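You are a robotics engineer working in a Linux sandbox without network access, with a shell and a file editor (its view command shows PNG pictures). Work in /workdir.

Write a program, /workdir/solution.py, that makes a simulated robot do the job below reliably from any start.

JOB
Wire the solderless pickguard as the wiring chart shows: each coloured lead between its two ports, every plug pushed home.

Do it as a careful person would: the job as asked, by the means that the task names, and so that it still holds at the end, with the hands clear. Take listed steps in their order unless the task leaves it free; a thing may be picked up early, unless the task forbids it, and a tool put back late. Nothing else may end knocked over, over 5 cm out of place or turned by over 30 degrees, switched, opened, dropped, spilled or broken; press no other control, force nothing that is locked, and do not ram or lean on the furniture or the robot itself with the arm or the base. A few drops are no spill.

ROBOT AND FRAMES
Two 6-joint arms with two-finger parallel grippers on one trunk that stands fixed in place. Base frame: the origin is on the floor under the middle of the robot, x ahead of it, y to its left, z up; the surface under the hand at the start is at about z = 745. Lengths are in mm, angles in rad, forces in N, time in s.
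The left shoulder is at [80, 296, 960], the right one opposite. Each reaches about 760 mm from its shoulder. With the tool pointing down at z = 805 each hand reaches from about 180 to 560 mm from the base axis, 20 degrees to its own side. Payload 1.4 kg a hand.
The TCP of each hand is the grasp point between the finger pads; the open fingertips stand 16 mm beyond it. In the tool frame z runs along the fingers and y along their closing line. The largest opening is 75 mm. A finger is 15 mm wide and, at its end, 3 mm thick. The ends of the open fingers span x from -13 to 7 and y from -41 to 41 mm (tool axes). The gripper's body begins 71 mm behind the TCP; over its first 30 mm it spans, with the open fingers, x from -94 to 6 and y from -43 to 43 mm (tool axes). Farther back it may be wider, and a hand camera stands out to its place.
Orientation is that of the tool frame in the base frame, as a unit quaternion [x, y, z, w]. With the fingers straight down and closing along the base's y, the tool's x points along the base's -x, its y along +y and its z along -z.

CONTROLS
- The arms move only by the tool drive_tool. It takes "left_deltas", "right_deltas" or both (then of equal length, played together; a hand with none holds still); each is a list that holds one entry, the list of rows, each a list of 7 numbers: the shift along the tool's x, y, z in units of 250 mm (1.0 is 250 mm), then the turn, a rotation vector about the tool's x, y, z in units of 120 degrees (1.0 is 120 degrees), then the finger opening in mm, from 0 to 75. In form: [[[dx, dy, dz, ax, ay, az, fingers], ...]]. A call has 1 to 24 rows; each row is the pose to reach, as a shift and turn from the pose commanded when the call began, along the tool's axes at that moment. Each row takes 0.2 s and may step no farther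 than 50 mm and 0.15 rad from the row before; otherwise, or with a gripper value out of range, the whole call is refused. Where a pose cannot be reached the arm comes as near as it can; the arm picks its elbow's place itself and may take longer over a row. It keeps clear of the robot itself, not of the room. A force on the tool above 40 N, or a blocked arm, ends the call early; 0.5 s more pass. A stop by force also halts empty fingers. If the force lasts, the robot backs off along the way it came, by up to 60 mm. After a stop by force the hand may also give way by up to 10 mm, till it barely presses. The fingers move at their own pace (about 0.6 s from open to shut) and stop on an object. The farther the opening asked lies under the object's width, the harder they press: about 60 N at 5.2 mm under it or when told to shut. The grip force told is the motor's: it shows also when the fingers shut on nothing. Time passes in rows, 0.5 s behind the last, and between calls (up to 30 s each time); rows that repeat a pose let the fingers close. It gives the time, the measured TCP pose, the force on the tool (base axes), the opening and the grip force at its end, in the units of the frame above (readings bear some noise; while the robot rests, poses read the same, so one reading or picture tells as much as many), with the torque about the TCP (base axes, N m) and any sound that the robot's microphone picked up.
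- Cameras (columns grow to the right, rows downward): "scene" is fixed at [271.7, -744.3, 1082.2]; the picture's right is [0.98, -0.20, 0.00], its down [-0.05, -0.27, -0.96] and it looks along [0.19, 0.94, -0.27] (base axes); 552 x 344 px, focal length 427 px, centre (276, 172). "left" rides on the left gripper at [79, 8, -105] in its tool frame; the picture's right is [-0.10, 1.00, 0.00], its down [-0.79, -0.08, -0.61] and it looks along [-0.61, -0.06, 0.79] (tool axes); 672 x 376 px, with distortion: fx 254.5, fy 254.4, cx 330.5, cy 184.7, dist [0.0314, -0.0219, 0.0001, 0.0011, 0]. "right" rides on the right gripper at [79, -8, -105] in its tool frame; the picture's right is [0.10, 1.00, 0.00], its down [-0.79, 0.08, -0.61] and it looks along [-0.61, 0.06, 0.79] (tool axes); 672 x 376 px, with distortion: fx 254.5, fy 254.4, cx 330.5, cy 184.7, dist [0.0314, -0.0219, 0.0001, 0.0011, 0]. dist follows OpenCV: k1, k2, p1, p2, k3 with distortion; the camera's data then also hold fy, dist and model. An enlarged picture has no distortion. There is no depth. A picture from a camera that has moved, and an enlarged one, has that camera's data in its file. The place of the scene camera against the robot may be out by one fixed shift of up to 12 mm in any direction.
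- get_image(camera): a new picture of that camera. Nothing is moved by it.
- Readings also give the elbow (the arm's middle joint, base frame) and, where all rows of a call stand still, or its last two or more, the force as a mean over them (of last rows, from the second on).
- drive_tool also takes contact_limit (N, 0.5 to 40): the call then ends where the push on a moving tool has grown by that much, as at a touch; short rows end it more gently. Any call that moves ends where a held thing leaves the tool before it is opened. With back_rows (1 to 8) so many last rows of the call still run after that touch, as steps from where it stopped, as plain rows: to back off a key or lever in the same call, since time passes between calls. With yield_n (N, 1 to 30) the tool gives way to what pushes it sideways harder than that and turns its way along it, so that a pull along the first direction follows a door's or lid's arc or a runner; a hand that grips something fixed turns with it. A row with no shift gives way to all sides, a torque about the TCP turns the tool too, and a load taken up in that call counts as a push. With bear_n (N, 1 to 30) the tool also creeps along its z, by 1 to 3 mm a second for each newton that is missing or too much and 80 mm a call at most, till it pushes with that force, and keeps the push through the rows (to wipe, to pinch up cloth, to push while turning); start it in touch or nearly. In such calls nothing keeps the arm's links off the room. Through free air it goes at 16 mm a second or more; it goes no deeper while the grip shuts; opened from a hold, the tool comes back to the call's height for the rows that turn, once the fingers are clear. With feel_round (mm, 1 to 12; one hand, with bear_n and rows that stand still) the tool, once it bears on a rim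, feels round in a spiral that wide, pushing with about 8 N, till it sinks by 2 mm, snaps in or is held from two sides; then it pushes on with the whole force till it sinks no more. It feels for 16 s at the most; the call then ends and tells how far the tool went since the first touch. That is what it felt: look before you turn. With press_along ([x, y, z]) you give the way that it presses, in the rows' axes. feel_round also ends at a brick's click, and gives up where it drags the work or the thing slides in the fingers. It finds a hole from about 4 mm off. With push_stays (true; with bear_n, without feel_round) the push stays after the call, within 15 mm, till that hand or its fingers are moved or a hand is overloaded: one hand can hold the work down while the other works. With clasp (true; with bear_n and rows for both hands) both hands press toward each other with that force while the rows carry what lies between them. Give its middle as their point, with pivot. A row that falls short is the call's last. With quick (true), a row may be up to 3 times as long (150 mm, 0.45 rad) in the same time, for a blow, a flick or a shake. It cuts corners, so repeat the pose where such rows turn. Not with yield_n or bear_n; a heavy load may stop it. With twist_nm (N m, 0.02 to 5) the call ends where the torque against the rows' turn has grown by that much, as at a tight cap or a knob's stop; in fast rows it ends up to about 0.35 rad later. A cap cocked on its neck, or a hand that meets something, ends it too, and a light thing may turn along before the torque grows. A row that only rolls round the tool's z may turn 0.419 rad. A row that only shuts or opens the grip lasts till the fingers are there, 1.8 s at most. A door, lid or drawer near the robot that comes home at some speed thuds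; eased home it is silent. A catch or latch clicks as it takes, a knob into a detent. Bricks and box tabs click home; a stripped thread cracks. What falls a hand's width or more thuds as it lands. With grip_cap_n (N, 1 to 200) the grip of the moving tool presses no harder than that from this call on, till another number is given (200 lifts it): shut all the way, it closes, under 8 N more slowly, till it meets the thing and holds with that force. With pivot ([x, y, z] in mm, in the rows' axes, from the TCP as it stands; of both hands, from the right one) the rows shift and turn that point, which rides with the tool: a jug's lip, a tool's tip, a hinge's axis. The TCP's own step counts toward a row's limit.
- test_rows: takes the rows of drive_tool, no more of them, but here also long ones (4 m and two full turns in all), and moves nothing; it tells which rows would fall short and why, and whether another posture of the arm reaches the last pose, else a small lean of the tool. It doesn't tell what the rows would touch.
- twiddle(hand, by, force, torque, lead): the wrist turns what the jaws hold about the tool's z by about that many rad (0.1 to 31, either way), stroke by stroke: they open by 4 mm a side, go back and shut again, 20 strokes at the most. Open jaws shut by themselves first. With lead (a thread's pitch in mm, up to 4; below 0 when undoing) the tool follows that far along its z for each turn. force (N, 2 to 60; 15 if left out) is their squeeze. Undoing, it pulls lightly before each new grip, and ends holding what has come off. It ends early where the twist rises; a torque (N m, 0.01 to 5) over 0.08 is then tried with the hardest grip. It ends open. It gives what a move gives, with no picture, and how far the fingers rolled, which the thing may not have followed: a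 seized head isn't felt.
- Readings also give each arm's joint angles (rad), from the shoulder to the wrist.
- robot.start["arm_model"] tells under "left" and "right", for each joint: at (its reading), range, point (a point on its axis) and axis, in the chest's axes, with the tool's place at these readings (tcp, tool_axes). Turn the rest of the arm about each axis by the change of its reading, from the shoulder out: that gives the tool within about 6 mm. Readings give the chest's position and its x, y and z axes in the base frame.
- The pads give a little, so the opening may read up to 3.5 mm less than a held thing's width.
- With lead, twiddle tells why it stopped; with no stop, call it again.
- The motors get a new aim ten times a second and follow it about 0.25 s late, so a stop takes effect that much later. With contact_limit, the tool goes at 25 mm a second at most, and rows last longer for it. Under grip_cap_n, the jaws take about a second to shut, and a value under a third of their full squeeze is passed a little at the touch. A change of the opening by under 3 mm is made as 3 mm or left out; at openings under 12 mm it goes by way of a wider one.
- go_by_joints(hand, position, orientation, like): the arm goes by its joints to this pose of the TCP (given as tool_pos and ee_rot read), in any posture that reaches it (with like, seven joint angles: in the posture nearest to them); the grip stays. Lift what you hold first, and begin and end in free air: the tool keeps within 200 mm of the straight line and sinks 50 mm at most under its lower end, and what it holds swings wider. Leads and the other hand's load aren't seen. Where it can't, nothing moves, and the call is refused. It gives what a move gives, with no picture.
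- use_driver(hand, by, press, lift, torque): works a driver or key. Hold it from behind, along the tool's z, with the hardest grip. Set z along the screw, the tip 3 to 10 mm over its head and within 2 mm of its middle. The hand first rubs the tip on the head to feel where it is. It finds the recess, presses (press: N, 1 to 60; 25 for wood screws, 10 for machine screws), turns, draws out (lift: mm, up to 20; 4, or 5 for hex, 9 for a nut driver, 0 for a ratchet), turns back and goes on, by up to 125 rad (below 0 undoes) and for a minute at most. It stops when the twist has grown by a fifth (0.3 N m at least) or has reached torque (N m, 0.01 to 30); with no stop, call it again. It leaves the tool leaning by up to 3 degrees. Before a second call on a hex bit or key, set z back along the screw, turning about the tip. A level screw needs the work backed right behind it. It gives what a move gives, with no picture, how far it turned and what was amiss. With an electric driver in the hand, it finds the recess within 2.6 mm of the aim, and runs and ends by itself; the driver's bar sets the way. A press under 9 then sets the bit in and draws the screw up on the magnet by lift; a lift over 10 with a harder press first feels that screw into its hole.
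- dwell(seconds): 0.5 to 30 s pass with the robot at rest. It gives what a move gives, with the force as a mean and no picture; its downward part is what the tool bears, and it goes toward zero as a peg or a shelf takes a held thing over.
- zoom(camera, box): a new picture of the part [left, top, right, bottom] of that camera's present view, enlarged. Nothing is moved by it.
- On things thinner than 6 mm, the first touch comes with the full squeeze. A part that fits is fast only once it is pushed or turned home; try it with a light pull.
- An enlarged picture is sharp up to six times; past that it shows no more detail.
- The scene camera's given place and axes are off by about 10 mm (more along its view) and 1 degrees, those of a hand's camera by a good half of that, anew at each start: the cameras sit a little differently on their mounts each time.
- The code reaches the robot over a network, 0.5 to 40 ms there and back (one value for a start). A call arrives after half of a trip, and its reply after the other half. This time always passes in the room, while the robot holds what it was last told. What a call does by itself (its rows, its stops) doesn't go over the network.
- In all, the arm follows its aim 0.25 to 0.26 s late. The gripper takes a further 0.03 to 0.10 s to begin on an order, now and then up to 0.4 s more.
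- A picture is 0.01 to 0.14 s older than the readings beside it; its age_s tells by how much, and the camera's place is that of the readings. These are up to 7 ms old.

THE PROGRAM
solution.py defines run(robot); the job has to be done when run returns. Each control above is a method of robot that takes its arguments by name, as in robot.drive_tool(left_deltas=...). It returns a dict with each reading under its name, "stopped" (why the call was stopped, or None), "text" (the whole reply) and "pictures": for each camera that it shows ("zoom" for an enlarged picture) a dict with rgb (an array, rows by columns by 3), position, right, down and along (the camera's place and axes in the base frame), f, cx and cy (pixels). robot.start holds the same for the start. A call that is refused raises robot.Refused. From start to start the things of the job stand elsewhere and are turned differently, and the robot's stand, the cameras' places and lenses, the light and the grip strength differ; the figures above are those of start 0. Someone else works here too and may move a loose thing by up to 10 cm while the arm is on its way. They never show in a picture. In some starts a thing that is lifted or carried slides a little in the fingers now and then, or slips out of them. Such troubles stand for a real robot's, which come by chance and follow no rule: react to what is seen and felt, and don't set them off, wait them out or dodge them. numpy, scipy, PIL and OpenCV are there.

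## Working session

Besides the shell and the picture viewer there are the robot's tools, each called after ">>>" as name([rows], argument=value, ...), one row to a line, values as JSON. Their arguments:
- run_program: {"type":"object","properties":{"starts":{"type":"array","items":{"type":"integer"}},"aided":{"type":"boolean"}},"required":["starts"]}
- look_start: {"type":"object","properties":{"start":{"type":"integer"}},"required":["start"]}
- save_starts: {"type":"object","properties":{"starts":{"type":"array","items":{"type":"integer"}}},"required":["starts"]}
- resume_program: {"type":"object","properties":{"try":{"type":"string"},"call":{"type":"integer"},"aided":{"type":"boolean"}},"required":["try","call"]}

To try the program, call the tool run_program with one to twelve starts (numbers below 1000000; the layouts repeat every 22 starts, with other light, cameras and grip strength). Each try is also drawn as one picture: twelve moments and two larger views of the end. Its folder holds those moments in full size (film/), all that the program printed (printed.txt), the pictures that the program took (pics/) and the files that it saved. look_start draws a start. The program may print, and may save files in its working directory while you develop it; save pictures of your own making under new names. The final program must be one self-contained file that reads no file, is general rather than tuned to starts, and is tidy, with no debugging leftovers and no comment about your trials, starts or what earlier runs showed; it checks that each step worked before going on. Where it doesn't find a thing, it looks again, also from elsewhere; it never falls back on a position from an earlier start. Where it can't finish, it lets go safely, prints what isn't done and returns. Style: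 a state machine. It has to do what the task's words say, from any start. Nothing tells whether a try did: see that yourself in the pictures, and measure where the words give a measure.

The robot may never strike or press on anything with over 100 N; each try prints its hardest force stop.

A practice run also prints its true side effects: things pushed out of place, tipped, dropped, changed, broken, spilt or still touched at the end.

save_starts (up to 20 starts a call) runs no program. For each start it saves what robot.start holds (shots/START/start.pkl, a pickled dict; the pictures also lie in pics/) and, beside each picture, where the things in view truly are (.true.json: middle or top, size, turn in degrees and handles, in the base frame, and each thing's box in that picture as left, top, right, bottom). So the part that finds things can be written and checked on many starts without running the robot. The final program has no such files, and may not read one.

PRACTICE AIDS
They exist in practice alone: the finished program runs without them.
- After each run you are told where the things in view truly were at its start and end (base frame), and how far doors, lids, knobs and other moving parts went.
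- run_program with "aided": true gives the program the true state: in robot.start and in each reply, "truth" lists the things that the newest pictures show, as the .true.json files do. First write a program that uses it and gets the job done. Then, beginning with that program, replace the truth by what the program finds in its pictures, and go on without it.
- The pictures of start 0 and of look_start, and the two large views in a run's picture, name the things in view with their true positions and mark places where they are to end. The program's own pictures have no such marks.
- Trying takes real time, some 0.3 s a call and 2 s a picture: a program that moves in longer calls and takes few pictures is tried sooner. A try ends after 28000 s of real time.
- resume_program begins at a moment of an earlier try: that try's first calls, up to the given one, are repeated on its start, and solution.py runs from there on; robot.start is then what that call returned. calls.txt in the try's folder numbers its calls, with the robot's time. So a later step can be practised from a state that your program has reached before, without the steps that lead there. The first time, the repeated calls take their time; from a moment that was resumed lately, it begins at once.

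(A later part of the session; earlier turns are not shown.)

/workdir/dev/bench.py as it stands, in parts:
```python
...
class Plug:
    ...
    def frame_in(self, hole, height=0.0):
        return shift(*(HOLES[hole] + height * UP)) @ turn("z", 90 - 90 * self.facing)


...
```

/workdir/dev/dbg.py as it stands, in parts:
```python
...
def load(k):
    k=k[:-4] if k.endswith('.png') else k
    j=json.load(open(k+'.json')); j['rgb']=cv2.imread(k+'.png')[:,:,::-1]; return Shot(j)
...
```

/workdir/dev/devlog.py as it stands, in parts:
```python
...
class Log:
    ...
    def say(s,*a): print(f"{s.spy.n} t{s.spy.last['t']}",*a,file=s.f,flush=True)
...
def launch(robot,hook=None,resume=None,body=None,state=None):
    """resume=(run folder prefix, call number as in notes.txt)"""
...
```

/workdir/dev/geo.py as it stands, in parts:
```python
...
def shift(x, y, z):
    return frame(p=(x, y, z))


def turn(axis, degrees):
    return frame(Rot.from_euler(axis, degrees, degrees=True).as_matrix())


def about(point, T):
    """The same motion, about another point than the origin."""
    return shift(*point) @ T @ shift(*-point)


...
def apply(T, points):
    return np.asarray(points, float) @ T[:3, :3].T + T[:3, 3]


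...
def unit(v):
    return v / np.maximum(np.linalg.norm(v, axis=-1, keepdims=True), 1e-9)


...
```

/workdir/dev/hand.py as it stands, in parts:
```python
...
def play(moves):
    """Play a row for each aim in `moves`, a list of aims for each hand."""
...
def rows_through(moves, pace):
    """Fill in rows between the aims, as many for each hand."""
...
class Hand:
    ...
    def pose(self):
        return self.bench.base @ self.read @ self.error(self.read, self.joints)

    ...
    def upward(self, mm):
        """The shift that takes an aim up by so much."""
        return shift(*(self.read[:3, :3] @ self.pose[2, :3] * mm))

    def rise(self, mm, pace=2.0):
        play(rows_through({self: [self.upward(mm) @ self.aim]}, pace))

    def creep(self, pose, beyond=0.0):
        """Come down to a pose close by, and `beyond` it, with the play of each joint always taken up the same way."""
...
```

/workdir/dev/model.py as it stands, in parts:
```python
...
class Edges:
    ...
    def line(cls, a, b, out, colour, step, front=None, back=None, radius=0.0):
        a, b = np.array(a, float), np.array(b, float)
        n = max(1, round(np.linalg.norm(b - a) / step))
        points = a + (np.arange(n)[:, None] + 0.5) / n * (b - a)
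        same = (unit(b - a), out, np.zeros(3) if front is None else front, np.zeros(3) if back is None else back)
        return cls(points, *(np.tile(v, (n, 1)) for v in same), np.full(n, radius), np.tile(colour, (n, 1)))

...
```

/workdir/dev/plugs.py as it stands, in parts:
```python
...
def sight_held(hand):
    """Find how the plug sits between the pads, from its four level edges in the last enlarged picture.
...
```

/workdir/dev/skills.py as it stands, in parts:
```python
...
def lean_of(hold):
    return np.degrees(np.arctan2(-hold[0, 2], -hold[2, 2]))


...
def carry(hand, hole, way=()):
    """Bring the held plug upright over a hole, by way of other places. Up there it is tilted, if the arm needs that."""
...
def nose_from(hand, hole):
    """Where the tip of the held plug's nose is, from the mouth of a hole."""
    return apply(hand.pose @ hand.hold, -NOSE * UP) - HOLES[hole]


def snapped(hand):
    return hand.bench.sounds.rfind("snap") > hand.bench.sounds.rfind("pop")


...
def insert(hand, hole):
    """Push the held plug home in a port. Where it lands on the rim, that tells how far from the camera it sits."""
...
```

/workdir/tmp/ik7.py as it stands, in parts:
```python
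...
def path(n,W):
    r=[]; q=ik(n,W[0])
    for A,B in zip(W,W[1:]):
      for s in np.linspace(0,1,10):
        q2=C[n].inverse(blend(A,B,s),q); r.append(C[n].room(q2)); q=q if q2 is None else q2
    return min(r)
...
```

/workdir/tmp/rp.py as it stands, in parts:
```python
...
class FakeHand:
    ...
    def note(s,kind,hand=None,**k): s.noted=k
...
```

```bash
cd /workdir; cat > tmp/ins.py <<'E'
# all insertion attempts in dev runs: lean, elbow, nose after, force after, success
import sys,glob,pickle; sys.path.insert(0,'/workdir/dev')
from devlog import *
rows=[]
for f in sorted(sum((glob.glob(f'/workdir/runs/{r}_*/log.pkl') for r in sys.argv[1:]),[])):
    ev=pickle.load(open(f,'rb')); push=None; lean=0; line=None
    for e in ev:
        if e['kind']=='held': lean=lean_of(e['hold'])
        if e['kind']=='line': line=e
        if e['kind']=='push': push=e
        if e['kind']=='sunk' and push:
            R=push['pose'][:3,:3]; R0=line['pose'][:3,:3]; d=np.degrees(Rot.from_matrix(R@R0.T).as_rotvec()); mv=push['pose'][:3,3]-line['pose'][:3,3]
            rows.append((f.split('/')[-2],e['n'],e['hand'][0],lean,e['joints'][2],e['nose'],e['F'],push['force'],push['snapped'],d,mv))
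ok=[r for r in rows if r[8]]
print(len(rows),len(ok))
for lo,hi in((0,14),(14,18),(18,22),(22,26),(26,40)):
    a=[r for r in rows if lo<=r[3]<hi]
    if a: print(lo,hi,len(a),'ok %.2f'%np.mean([r[8] for r in a]),'F',np.mean([r[6] for r in a if r[8]] or [0],0),'turn',np.mean([r[9] for r in a if r[8]] or [0],0),'nose',np.mean([r[5] for r in a if r[8]] or [0],0),np.std([r[5] for r in a if r[8]] or [0],0))
for r in rows:
    if not r[8]: print(r[0],r[1],r[2],'lean %.0f elbow %.2f'%r[3:5],'nose',r[5],'F',r[6],'push %.0f'%r[7],'turn',r[9],'move',r[10])
E
python tmp/ins.py 030 031 033
```

```text
457 400
0 14 353 ok 0.93 F [-1.94  0.08  8.73] turn [0.03 0.16 0.  ] nose [ 0.01 -0.06 -7.28] [0.5  0.15 0.5 ]
14 18 23 ok 0.91 F [-2.62 -0.27  4.82] turn [0.18 0.   0.06] nose [ 0.75 -0.03 -7.5 ] [0.69 0.15 0.44]
18 22 33 ok 0.85 F [-2.89  0.58  4.71] turn [-0.01  0.03 -0.02] nose [ 0.13 -0.03 -7.28] [0.52 0.21 0.32]
22 26 42 ok 0.50 F [-2.99  1.49  4.4 ] turn [ 0.03 -0.25 -0.09] nose [ 0.17 -0.04 -7.14] [0.91 0.18 0.43]
26 40 6 ok 0.00 F 0.0 turn 0.0 nose 0.0 0.0
030_start10 248 r lean 18 elbow 0.84 nose [ 1.19  0.2  -1.89] F [-3.5 -2.6  3. ] push 27 turn [-0.04 -0.34  0.8 ] move [ -2.58   0.02 -10.65]
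030_start10 259 r lean 20 elbow 0.78 nose [1.64 0.69 0.02] F [0.6 1.2 8.6] push 27 turn [ 0.41 -1.85  0.59] move [-1.64 -0.46 -8.24]
030_start11 341 r lean 22 elbow 0.84 nose [ 0.43  0.4  -0.92] F [-2.4 -2.9  1.7] push 28 turn [-0.61  0.13  0.82] move [ -0.83  -1.22 -15.75]
030_start11 352 r lean 22 elbow 0.82 nose [-0.16  0.27 -0.45] F [-3.6 -3.5  1.7] push 26 turn [-0.21  1.19  0.51] move [ -1.42  -0.92 -11.92]
030_start11 493 r lean 12 elbow 1.01 nose [ 2.57 -1.05 -1.14] F [-2.8 -1.5  3.5] push 27 turn [-0.58 -0.01  0.07] move [  0.35  -0.81 -11.17]
030_start11 564 l lean 11 elbow 1.19 nose [ 1.75 -0.32 -0.19] F [-1.   1.7  4.9] push 26 turn [-0.07  0.57 -0.57] move [-1.    1.05 -9.79]
030_start11 591 r lean 12 elbow 1.25 nose [ 2.48  0.67 -1.03] F [-2.2 -1.8  2.6] push 25 turn [-0.01 -0.25  0.11] move [ 0.61  0.32 -8.08]
030_start14 230 r lean 11 elbow 1.81 nose [ 2.02 -4.33 -0.73] F [-2.5 -0.4  6.3] push 26 turn [-0.25 -0.23  0.2 ] move [-0.24 -2.82 -7.73]
030_start14 238 r lean 11 elbow 1.77 nose [ 1.14 -3.26 -0.55] F [-1.4 -0.9  6.9] push 28 turn [-0.7   0.33  0.04] move [-0.62 -4.81 -7.45]
030_start14 246 r lean 11 elbow 1.77 nose [ 0.82 -2.23 -0.28] F [-1.9  0.1  7.9] push 27 turn [-0.23  0.11 -0.03] move [-0.23 -2.62 -6.96]
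030_start14 399 l lean 19 elbow 0.78 nose [ 0.11 -0.23 -1.72] F [-0.9 -0.2  1.9] push 26 turn [-0.35 -0.23 -0.64] move [-1.11 -0.63 -8.1 ]
030_start16 55 r lean 25 elbow 0.73 nose [ 0.15  0.17 -1.01] F [-3.3 -3.4  1.4] push 29 turn [-0.81 -0.13  1.11] move [ -1.84  -3.11 -13.76]
030_start16 66 r lean 25 elbow 0.79 nose [ 2.16  0.35 -0.15] F [-2.3 -4.1  1.9] push 27 turn [-0.09 -1.67  0.48] move [-0.12 -0.97 -8.62]
030_start16 80 r lean 25 elbow 0.83 nose [ 1.94  0.15 -0.11] F [-4.3 -3.4  2.3] push 27 turn [-0.36 -2.59  0.55] move [-0.79 -0.97 -9.46]
030_start16 91 r lean 24 elbow 0.76 nose [ 2.58  0.92 -0.04] F [-2.4 -3.2  2. ] push 26 turn [ 0.33 -1.28  0.69] move [ 0.17  0.06 -7.81]
030_start16 286 l lean 25 elbow 0.91 nose [ 1.43 -0.08 -1.76] F [-2.8  3.   2.1] push 26 turn [ 0.07 -1.05  0.05] move [ -0.1    1.69 -10.75]
030_start2 362 r lean 11 elbow 1.93 nose [ 1.67 -0.23  0.13] F [-1.6 -0.7 11.3] push 28 turn [-0.17  0.46  0.44] move [-1.56 -1.93 -7.72]
030_start21 216 r lean 11 elbow 2.09 nose [ 1.72 -4.45 -0.61] F [-1.6 -1.7 11.7] push 29 turn [-0.72  1.04  0.29] move [-2.52 -3.12 -9.48]
030_start21 224 r lean 11 elbow 2.10 nose [ 1.72 -2.7  -0.36] F [-1.1 -0.8 12.5] push 27 turn [-0.78  0.   -0.19] move [-1.57 -3.39 -8.74]
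030_start21 297 l lean 24 elbow 0.75 nose [-0.05 -0.41 -0.5 ] F [-2.7  3.3  1.2] push 27 turn [ 0.41 -0.56 -0.85] move [ -1.39   0.86 -12.89]
030_start21 308 l lean 22 elbow 0.73 nose [ 0.1  -0.44 -0.94] F [-2.6  2.9  2.3] push 25 turn [ 0.18  1.14 -0.79] move [ -1.24   0.9  -10.65]
030_start9 368 l lean 11 elbow 1.24 nose [ 1.4  -0.77  0.2 ] F [-3.7  1.7  5.4] push 28 turn [-0.1   0.01 -0.23] move [ 0.9  -0.21 -9.54]
030_start9 381 l lean 12 elbow 1.26 nose [1.87 0.19 0.05] F [-0.3 -0.1  4.6] push 26 turn [0.2  1.26 0.01] move [ -1.49  -0.06 -10.48]
031_start14 477 l lean 12 elbow 1.31 nose [ 2.18  0.12 -0.2 ] F [-2.5  2.1  6.7] push 26 turn [-0.21 -0.23 -0.14] move [ 0.7   0.59 -8.98]
031_start21 127 r lean 12 elbow 1.77 nose [ 1.67 -0.25 -0.2 ] F [-3.7 -0.5  7.4] push 27 turn [ 0.02  0.23 -0.11] move [-2.19 -1.1  -9.  ]
031_start21 401 l lean 22 elbow 0.75 nose [ 0.68 -0.28 -1.42] F [-2.7  2.7  1.4] push 26 turn [ 0.12 -0.36 -0.55] move [-1.24  0.73 -9.28]
031_start23 157 l lean 22 elbow 0.77 nose [ 0.76 -0.61  0.83] F [-3.1  2.8  4.2] push 27 turn [ 0.95 -0.69 -0.62] move [ -1.84   1.17 -11.01]
031_start25 362 r lean 15 elbow 1.32 nose [ 2.73  0.09 -0.61] F [-3.4 -1.9  5. ] push 26 turn [0.22 0.13 0.13] move [ -0.18   0.11 -10.65]
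031_start26 233 r lean 11 elbow 1.90 nose [ 1.95 -0.63 -0.68] F [-3.  -1.5  4.5] push 29 turn [-0.02  0.01  0.22] move [-0.48  0.2  -8.44]
031_start26 273 r lean 13 elbow 2.10 nose [ 1.72  0.31 -1.37] F [ 0.3  1.4 10.1] push 26 turn [ 0.35 -0.   -0.08] move [ 1.08 -0.74 -6.11]
031_start27 290 l lean 25 elbow 0.76 nose [-0.17 -0.81 -0.32] F [-3.4  3.2  1.4] push 27 turn [ 0.74 -0.73 -0.67] move [ -1.66   1.8  -12.56]
031_start27 325 l lean 23 elbow 0.70 nose [ 0.37 -0.85 -0.49] F [ 0.5 -2.5  3.6] push 27 turn [ 0.18 -0.   -0.9 ] move [ -2.54   0.4  -11.49]
031_start27 338 l lean 23 elbow 0.67 nose [ 3.01 -0.87 -0.31] F [ 1.3 -3.   2.3] push 27 turn [ 0.47 -0.47 -0.61] move [  0.34   0.67 -10.23]
031_start27 351 l lean 23 elbow 0.68 nose [ 1.85 -2.33 -0.16] F [ 1.2 -1.2  1.7] push 29 turn [-0.18 -0.84 -0.87] move [ 0.73 -0.58 -9.94]
031_start27 364 l lean 22 elbow 0.71 nose [-0.04 -0.37 -0.77] F [-2.8  3.2  0.8] push 28 turn [ 0.43 -0.15 -0.96] move [ -3.08   1.95 -14.78]
031_start27 377 l lean 23 elbow 0.67 nose [-0.73 -0.37 -0.18] F [-2.5  3.2  1.2] push 28 turn [ 0.47 -0.7  -0.62] move [ -1.29   3.   -11.31]
031_start27 470 l lean 25 elbow 0.81 nose [ 0.49 -0.73 -1.11] F [ 1.  -3.2  3.4] push 25 turn [-0.28 -0.25 -0.89] move [ 0.42 -0.19 -9.43]
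031_start27 628 l lean 11 elbow 1.23 nose [ 2.06 -0.37 -0.32] F [-3.3  1.8  5. ] push 27 turn [ 0.02  0.   -0.23] move [-0.31  1.43 -9.71]
031_start31 59 r lean 12 elbow 0.92 nose [2.63 0.27 0.63] F [-4.6 -0.6  5. ] push 25 turn [ 0.11 -0.23  0.01] move [ 0.17  0.11 -8.26]
031_start31 90 l lean 17 elbow 0.92 nose [ 1.97 -0.41 -1.99] F [-2.4  1.   0.8] push 26 turn [-0.15 -0.57 -0.59] move [  0.28  -1.2  -10.45]
031_start31 184 l lean 20 elbow 0.76 nose [ 2.95 -2.07 -0.91] F [-2.8  3.5  1.1] push 26 turn [-0.27 -0.69 -0.41] move [  1.81  -0.18 -10.66]
031_start31 338 r lean 13 elbow 1.22 nose [-0.3   1.99 -0.85] F [-0.4  0.2  4.4] push 26 turn [-0.12  0.34  0.1 ] move [-2.3   1.42 -7.61]
031_start31 492 r lean 26 elbow 0.90 nose [-0.18  0.37 -0.62] F [-3.3 -3.1  1. ] push 25 turn [-0.15 -0.25  0.67] move [-0.18 -0.57 -8.54]
031_start31 702 l lean 11 elbow 1.28 nose [1.52 0.36 0.22] F [-2.6  2.9  5.3] push 28 turn [ 0.13  0.83 -0.55] move [ -1.13   1.5  -10.11]
031_start31 712 l lean 11 elbow 1.29 nose [ 1.6  -0.28  0.09] F [ 0.6 -1.1  8.3] push 26 turn [ 0.26 -0.46 -0.1 ] move [-0.45 -0.13 -6.76]
031_start37 292 r lean 11 elbow 2.15 nose [ 1.54  0.83 -0.19] F [-1.3 -0.1 16.6] push 28 turn [0.1  0.23 0.12] move [-2.02 -0.82 -7.23]
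031_start37 300 r lean 11 elbow 2.15 nose [ 1.56 -0.8  -0.05] F [-0.5 -0.4 13.6] push 29 turn [-0.01 -0.12  0.24] move [-1.54 -0.74 -5.58]
031_start37 561 l lean 11 elbow 1.45 nose [ 2.02  1.33 -0.64] F [-1.8  3.2  4.6] push 28 turn [-0.09  0.12 -0.24] move [-1.07  0.52 -8.59]
033_start35 234 l lean 27 elbow 1.79 nose [ 1.62 -0.55 -2.43] F [-2.9  1.3  6.9] push 26 turn [ 0.63 -0.58 -0.67] move [ 1.23 -0.84 -6.45]
033_start35 243 l lean 26 elbow 1.76 nose [ 0.18 -0.25 -1.52] F [-2.5 -0.1  7. ] push 26 turn [ 0.57  0.84 -0.93] move [-0.88  0.81 -8.19]
033_start35 252 l lean 26 elbow 1.76 nose [-0.87 -0.28 -0.78] F [-3.4  1.7  7.1] push 26 turn [ 0.52 -0.58 -0.7 ] move [-1.86  0.54 -7.51]
033_start35 261 l lean 26 elbow 1.77 nose [ 2.11 -0.28  0.74] F [-3.5  0.8 12.9] push 27 turn [ 0.86 -1.64 -0.62] move [-0.42  0.21 -6.43]
033_start35 270 l lean 25 elbow 1.77 nose [-0.66 -0.09 -0.88] F [-4.   2.5  7.2] push 27 turn [ 0.21 -0.47 -0.89] move [-0.96  0.11 -7.62]
033_start35 279 l lean 26 elbow 1.76 nose [1.03 0.68 0.81] F [-3.8  0.5 10.4] push 28 turn [ 0.59 -1.65 -0.45] move [ 0.77  0.27 -5.52]
033_start35 288 l lean 26 elbow 1.76 nose [-0.75 -0.87 -0.19] F [-2.4  1.5  7.8] push 26 turn [ 0.46  0.11 -0.48] move [-1.21  0.84 -8.53]
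033_start35 297 l lean 27 elbow 1.77 nose [2.56 0.87 0.49] F [-4.4  1.4 10.9] push 27 turn [ 0.69 -0.81 -0.9 ] move [-0.34  1.8  -7.61]
033_start35 306 l lean 26 elbow 1.79 nose [-0.51 -0.24 -1.  ] F [-3.   1.3  8.1] push 27 turn [ 0.14 -0.81 -0.55] move [ 0.93  0.21 -6.4 ]
```

```bash
cd /workdir; cat > solution.py <<'E'
import sys; sys.path.insert(0,'/workdir/dev')
from devlog import *
def body(job):
    hand=job.hands[0]; hole='VOLUME OUT'; say=job.bench.note.say
    hand.hold=shift(1.0,0,-1.7)@hand.hold
    carry(hand,hole)
    def att(): 
        F=hand.pose@hand.hold; return np.degrees(Rot.from_matrix(F[:3,:3]).as_rotvec())
    for tilt in (0,5,-5,9,0,5):
        tip=HOLES[hole]+(0.2,0,HOVER)
        over=lambda: about(tip,turn('y',tilt))@shift(0.2,0,0)@hand.plug.frame_in(hole,NOSE+HOVER)@inv(hand.hold)
        for k in range(2):
            hand.creep(over()); hand.fix(NOSE_VIEW); sight_held(hand)
        hand.creep(over())
        say('>>> tilt',tilt,'nose',nose_from(hand,hole),'att',att())
        free,hand.bench.sounds=hand.force[2],''; depth=11
        hand.creep(over(),HOVER+8); depth=8
        for limit in (12,25,33):
            try:
                while hand.force[2]-free<limit and depth<36 and not snapped(hand): hand.rise(-2,pace=2); depth+=2
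            except Stopped as e: say('>>> stopped',e); break
            rd=att(); F=hand.force; latest=hand.latest
            hand.fix(NOSE_VIEW,keep=False); sight_held(hand)
            say('>>>   depth',depth,'F',F,'snap',snapped(hand),'nose',nose_from(hand,hole),'att',att(),'lean %.1f'%lean_of(hand.hold))
            hand.latest=latest
            if snapped(hand): break
        hand.rise(depth,pace=4); hand.rise(8,pace=3)
        if snapped(hand): hand.rise(8,pace=3)
        say('>>>   out',hand.bench.sounds); hand.fix()
def run(robot): launch(robot,None,('033_start35',222),body)
E
```

```text
(no output)
```

>>> resume_program(try="033_start35", call=222)

```text
start 35: the program ran to its end; ended at 571 s after 127 calls; force stops 1, the hardest at 40 N; side effects: lm purple lead a is still touched; lm purple lead b is still touched; picture: runs/034_start35/film.png
truly, at the start (base frame, mm): white lead middle [370.0, 326.0, 759.0]; white plug middle [290.0, 326.0, 758.0], turned 0.0 degrees; white plug middle [450.0, 326.0, 758.0], turned -180.0 degrees; yellow lead middle [370.0, 250.0, 759.0]; yellow plug middle [290.0, 250.0, 758.0], turned 0.0 degrees; yellow plug middle [450.0, 250.0, 758.0], turned -180.0 degrees; red lead middle [370.0, 364.0, 759.0]; red plug middle [290.0, 364.0, 758.0], turned 0.0 degrees; red plug middle [450.0, 364.0, 758.0], turned -180.0 degrees; blue lead middle [370.0, 288.0, 759.0]; blue plug middle [290.0, 288.0, 758.0], turned 0.0 degrees; blue plug middle [450.0, 288.0, 758.0], turned -180.0 degrees; green lead middle [370.0, -236.0, 759.0]; green plug middle [290.0, -236.0, 758.0], turned 0.0 degrees; green plug middle [450.0, -236.0, 758.0], turned -180.0 degrees; orange lead middle [370.0, -160.0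, 759.0]
truly, at the end (base frame, mm): white lead middle [370.0, 326.0, 759.0]; white plug middle [290.0, 326.0, 758.0], turned 0.0 degrees; white plug middle [450.0, 326.0, 758.0], turned -180.0 degrees; yellow lead middle [370.0, 250.0, 759.0]; yellow plug middle [290.0, 250.0, 758.0], turned 0.0 degrees; yellow plug middle [450.0, 250.0, 758.0], turned -180.0 degrees; red lead middle [370.0, 364.0, 759.0]; red plug middle [290.0, 364.0, 758.0], turned 0.0 degrees; red plug middle [450.0, 364.0, 758.0], turned -180.0 degrees; blue lead middle [370.0, 288.0, 759.0]; blue plug middle [290.0, 288.0, 758.0], turned 0.0 degrees; blue plug middle [450.0, 288.0, 758.0], turned -180.0 degrees; green lead middle [370.0, -236.0, 759.0]; green plug middle [290.0, -236.0, 758.0], turned 0.0 degrees; green plug middle [450.0, -236.0, 758.0], turned -180.0 degrees; orange lead middle [370.0, -160.0, 759.0]
```

```bash
cd /workdir; grep ">>>\|END" runs/034_start35/notes.txt | cut -c1-200
```

```text
231 t466.5 >>> tilt 0 nose [ 0.04 -0.07  3.13] att [-0.13 -0.33 -0.09]
234 t470.2 >>>   depth 8 F [-2.5  0.8 15. ] snap False nose [ 0.34 -0.39 -1.6 ] att [ 0.04 -1.5  -0.51] lean 25.9
240 t473.8 >>>   depth 16 F [-5.9  2.8 27.8] snap False nose [ 0.06 -0.25 -1.99] att [ 0.16 -0.92 -1.02] lean 26.9
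247 t480.4 >>> stopped stopped in row 1 (left hand): the force on the tool passed its limit at 40 N (the readings are from after the stop); the commanded pose is now the measured one
249 t483.6 >>>   out heard: pop
257 t491.0 >>> tilt 5 nose [-0.36  1.28  0.45] att [0.37 5.01 0.35]
260 t494.7 >>>   depth 8 F [-2.9  0.9 14.5] snap False nose [-0.46 -0.04 -4.  ] att [ 0.09  5.57 -0.23] lean 29.9
263 t495.7 >>>   depth 10 F [-1.8  1.2 14.3] snap True nose [-0.67 -0.11 -6.86] att [ 0.07  5.61 -0.25] lean 29.9
265 t498.3 >>>   out heard: snapheard: pop
273 t505.4 >>> tilt -5 nose [-0.08  0.92  2.28] att [ 0.24 -4.82  0.09]
277 t509.9 >>>   depth 10 F [-2.9  1.5 10.4] snap True nose [ 0.39 -0.1  -6.82] att [ 0.26 -5.3  -0.14] lean 28.4
279 t512.4 >>>   out heard: snapheard: pop
287 t519.8 >>> tilt 9 nose [0.17 0.25 2.58] att [0.31 9.06 0.23]
290 t523.5 >>>   depth 8 F [-0.6  0.8 13.8] snap False nose [ 0.23 -0.21 -2.18] att [-0.08  7.97 -0.21] lean 27.9
298 t528.5 >>>   depth 20 F [-3.4  2.2 27.5] snap False nose [-0.35 -0.16 -5.16] att [ 0.08  8.28 -1.2 ] lean 28.4
304 t531.7 >>>   depth 24 F [-4.6  3.3 28.9] snap True nose [-0.67  0.14 -7.08] att [ 0.12  9.18 -1.34] lean 29.4
306 t534.9 >>>   out heard: snapheard: pop
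314 t542.0 >>> tilt 0 nose [-0.33  0.18  3.  ] att [-0.13 -0.19  0.01]
317 t545.8 >>>   depth 8 F [-4.7  2.4 15.3] snap False nose [ 0.46 -0.64 -1.6 ] att [-0.   -0.18 -0.32] lean 27.9
322 t548.9 >>>   depth 14 F [-6.5  2.9 26.7] snap False nose [ 0.71 -0.41 -1.74] att [ 0.35 -1.   -0.68] lean 27.4
329 t552.8 >>>   depth 20 F [-2.7 -0.7  9.6] snap True nose [ 0.26  0.13 -7.45] att [ 0.24  0.74 -1.01] lean 29.4
331 t556.0 >>>   out heard: snapheard: pop
339 t562.7 >>> tilt 5 nose [-0.1  -0.39  3.06] att [-0.12  4.87  0.05]
342 t566.4 >>>   depth 8 F [-1.5  1.2 14.1] snap False nose [ 0.53 -0.43 -1.96] att [-0.27  4.54 -0.01] lean 28.9
346 t568.2 >>>   depth 12 F [-1.7  1.   9.4] snap True nose [-0.08 -0.09 -7.01] att [-0.18  5.01 -0.3 ] lean 29.4
348 t570.7 >>>   out heard: snapheard: pop
349 t570.7 END real 258 cpu 10
```

```bash
cd /workdir; cat > solution.py <<'E'
import sys; sys.path.insert(0,'/workdir/dev')
from devlog import *
def body(job):
    hand=job.hands[0]; hole='VOLUME OUT'; say=job.bench.note.say
    hand.hold=shift(1.0,0,-1.7)@hand.hold
    carry(hand,hole)
    inward=unit((hand.chain.points[0]-hand.read[:3,3])*(1,1,0))
    for kind in ('shift','rock','slant')*4:
        over=lambda: shift(0.3,-0.3,0)@hand.plug.frame_in(hole,NOSE+HOVER)@inv(hand.hold)
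        hand.creep(over()); hand.fix(NOSE_VIEW); sight_held(hand)
        hand.creep(over()); hand.creep(over())
        say('>>>',kind,'nose',nose_from(hand,hole),'lean %.1f'%lean_of(hand.hold))
        free,hand.bench.sounds=hand.force[2],''
        hand.creep(over(),HOVER+8); depth=8
        def look(tag):
            latest=hand.latest; F=hand.force; hand.fix(NOSE_VIEW,keep=False); sight_held(hand)
            say('>>>   ',tag,'depth',depth,'F',F,'snap',snapped(hand),'nose',nose_from(hand,hole),'lean %.1f'%lean_of(hand.hold)); hand.latest=latest
        try:
            while hand.force[2]-free<22 and depth<30 and not snapped(hand):
                play({hand:[shift(*(inward*(0.9 if kind=='slant' else 0)))@hand.upward(-3)@hand.aim]}); depth+=3
            look('pushed')
            a=hand.aim
            if not snapped(hand) and kind=='shift':
                for mm in (3,6):
                    play({hand:[shift(*(inward*mm))@a]}); say('>>>      ',mm,hand.force,snapped(hand))
            if not snapped(hand) and kind=='rock':
                tip=apply(hand.hold,-NOSE*UP)
                for deg in (4,-4):
                    play(rows_through({hand:[a@about(tip,turn('y',deg))]},5)); say('>>>      ',deg,hand.force,snapped(hand))
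            play(rows_through({hand:[a]},5))
        except Stopped as e: say('>>> stopped',e); depth=6
        hand.rise(depth+(16 if snapped(hand) else 8),pace=4)
        say('>>>   out',hand.bench.sounds); hand.fix()
def run(robot): launch(robot,None,('033_start35',222),body)
E
```

```text
(no output)
```

>>> resume_program(try="033_start35", call=222)

```text
start 35: the program ran to its end; ended at 648 s after 172 calls; force stops 0; side effects: lm purple lead a is still touched; lm purple lead b is still touched; picture: runs/035_start35/film.png
truly, at the start (base frame, mm): white lead middle [370.0, 326.0, 759.0]; white plug middle [290.0, 326.0, 758.0], turned 0.0 degrees; white plug middle [450.0, 326.0, 758.0], turned -180.0 degrees; yellow lead middle [370.0, 250.0, 759.0]; yellow plug middle [290.0, 250.0, 758.0], turned 0.0 degrees; yellow plug middle [450.0, 250.0, 758.0], turned -180.0 degrees; red lead middle [370.0, 364.0, 759.0]; red plug middle [290.0, 364.0, 758.0], turned 0.0 degrees; red plug middle [450.0, 364.0, 758.0], turned -180.0 degrees; blue lead middle [370.0, 288.0, 759.0]; blue plug middle [290.0, 288.0, 758.0], turned 0.0 degrees; blue plug middle [450.0, 288.0, 758.0], turned -180.0 degrees; green lead middle [370.0, -236.0, 759.0]; green plug middle [290.0, -236.0, 758.0], turned 0.0 degrees; green plug middle [450.0, -236.0, 758.0], turned -180.0 degrees; orange lead middle [370.0, -160.0, 759.0]
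truly, at the end (base frame, mm): white lead middle [370.0, 326.0, 759.0]; white plug middle [290.0, 326.0, 758.0], turned 0.0 degrees; white plug middle [450.0, 326.0, 758.0], turned -180.0 degrees; yellow lead middle [370.0, 250.0, 759.0]; yellow plug middle [290.0, 250.0, 758.0], turned 0.0 degrees; yellow plug middle [450.0, 250.0, 758.0], turned -180.0 degrees; red lead middle [370.0, 364.0, 759.0]; red plug middle [290.0, 364.0, 758.0], turned 0.0 degrees; blue lead middle [370.0, 288.0, 759.0]; blue plug middle [290.0, 288.0, 758.0], turned 0.0 degrees; blue plug middle [450.0, 288.0, 758.0], turned -180.0 degrees; green lead middle [370.0, -236.0, 759.0]; green plug middle [290.0, -236.0, 758.0], turned 0.0 degrees; green plug middle [450.0, -236.0, 758.0], turned -180.0 degrees; orange lead middle [370.0, -160.0, 759.0]; orange plug middle [290.0, -160.0, 758.0], turned 0.0 degrees
```

```bash
cd /workdir; grep ">>>\|END" runs/035_start35/notes.txt | cut -c1-200
```

```text
229 t466.2 >>> shift nose [ 0.25 -0.88  4.56] lean 27.9
234 t471.4 >>>    pushed depth 14 F [-6.1  2.6 27. ] snap False nose [ 0.4  -0.47 -1.5 ] lean 25.9
235 t472.4 >>>       3 [-5.5  1.8 24.5] False
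236 t473.1 >>>       6 [-3.2  0.  14.4] True
238 t476.1 >>>   out heard: snapheard: pop
244 t482.6 >>> rock nose [-0.14 -0.07  3.17] lean 26.4
249 t487.8 >>>    pushed depth 14 F [-6.   3.7 22.5] snap False nose [ 0.46 -0.25 -1.69] lean 25.9
250 t488.8 >>>       4 [-4.3  2.6 15.1] True
251 t489.7 >>>       -4 [-4.5  0.6 18.4] True
253 t492.6 >>>   out heard: snapheard: pop
259 t499.0 >>> slant nose [0.12 0.19 3.32] lean 26.9
264 t504.2 >>>    pushed depth 14 F [-4.8  1.5 24.7] snap False nose [ 0.48 -0.35 -1.62] lean 25.9
266 t506.9 >>>   out 
272 t513.6 >>> shift nose [ 0.34 -1.35  4.05] lean 27.9
277 t518.8 >>>    pushed depth 14 F [-4.2  2.1 16.2] snap True nose [-0.55 -0.02 -7.24] lean 28.9
279 t521.9 >>>   out heard: snapheard: pop
285 t528.3 >>> rock nose [ 0.01 -0.74  3.79] lean 27.4
290 t533.5 >>>    pushed depth 14 F [-5.7  2.2 26.5] snap False nose [ 0.44 -0.42 -1.59] lean 26.4
291 t534.5 >>>       4 [-3.   3.2 15.3] True
292 t535.4 >>>       -4 [-4.3  1.  19.3] True
294 t538.3 >>>   out heard: snapheard: pop
300 t544.7 >>> slant nose [ 0.34 -0.78  3.09] lean 26.9
305 t549.9 >>>    pushed depth 14 F [-5.8  1.4 24.9] snap False nose [ 0.45 -0.41 -1.65] lean 26.4
307 t552.6 >>>   out 
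313 t559.2 >>> shift nose [ 0.19 -0.29  4.11] lean 26.9
318 t564.5 >>>    pushed depth 14 F [-6.3  3.4 25.5] snap False nose [ 0.39 -0.55 -1.55] lean 26.9
319 t565.5 >>>       3 [-5.1  2.8 24.1] False
320 t566.3 >>>       6 [-3.   0.7 11. ] True
322 t569.3 >>>   out heard: snapheard: pop
328 t575.7 >>> rock nose [ 0.8  -0.38  4.26] lean 26.9
333 t580.9 >>>    pushed depth 14 F [-5.7  2.6 24.3] snap False nose [ 0.53 -0.45 -1.65] lean 26.4
334 t581.9 >>>       4 [-3.6  1.4 13.7] True
335 t582.8 >>>       -4 [-4.7  0.4 16.5] True
337 t585.8 >>>   out heard: snapheard: pop
343 t592.3 >>> slant nose [ 1.   -0.73  3.67] lean 26.9
348 t597.5 >>>    pushed depth 14 F [-5.   2.1 24.6] snap False nose [ 0.56 -0.49 -1.66] lean 26.4
350 t600.2 >>>   out 
356 t606.8 >>> shift nose [ 0.2  -0.43  3.53] lean 26.9
361 t612.0 >>>    pushed depth 14 F [-5.8  2.3 24.4] snap False nose [ 0.76 -0.19 -1.86] lean 25.9
362 t613.0 >>>       3 [-3.3 -0.2 15. ] True
363 t613.7 >>>       6 [-2.4 -0.9 13.1] True
365 t616.8 >>>   out heard: snapheard: pop
371 t623.4 >>> rock nose [0.35 0.32 2.9 ] lean 26.9
376 t628.6 >>>    pushed depth 14 F [-5.8  3.  24.9] snap False nose [ 0.54 -0.37 -1.72] lean 26.9
377 t629.6 >>>       4 [-4.3  2.9 13. ] True
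378 t630.5 >>>       -4 [-3.3  1.2 16.2] True
380 t633.3 >>>   out heard: snapheard: pop
386 t640.0 >>> slant nose [ 0.83 -0.13  3.51] lean 27.4
391 t645.1 >>>    pushed depth 14 F [-4.4  2.2 24.1] snap False nose [ 0.55 -0.41 -1.67] lean 26.9
393 t647.9 >>>   out 
394 t647.9 END real 442 cpu 10
```

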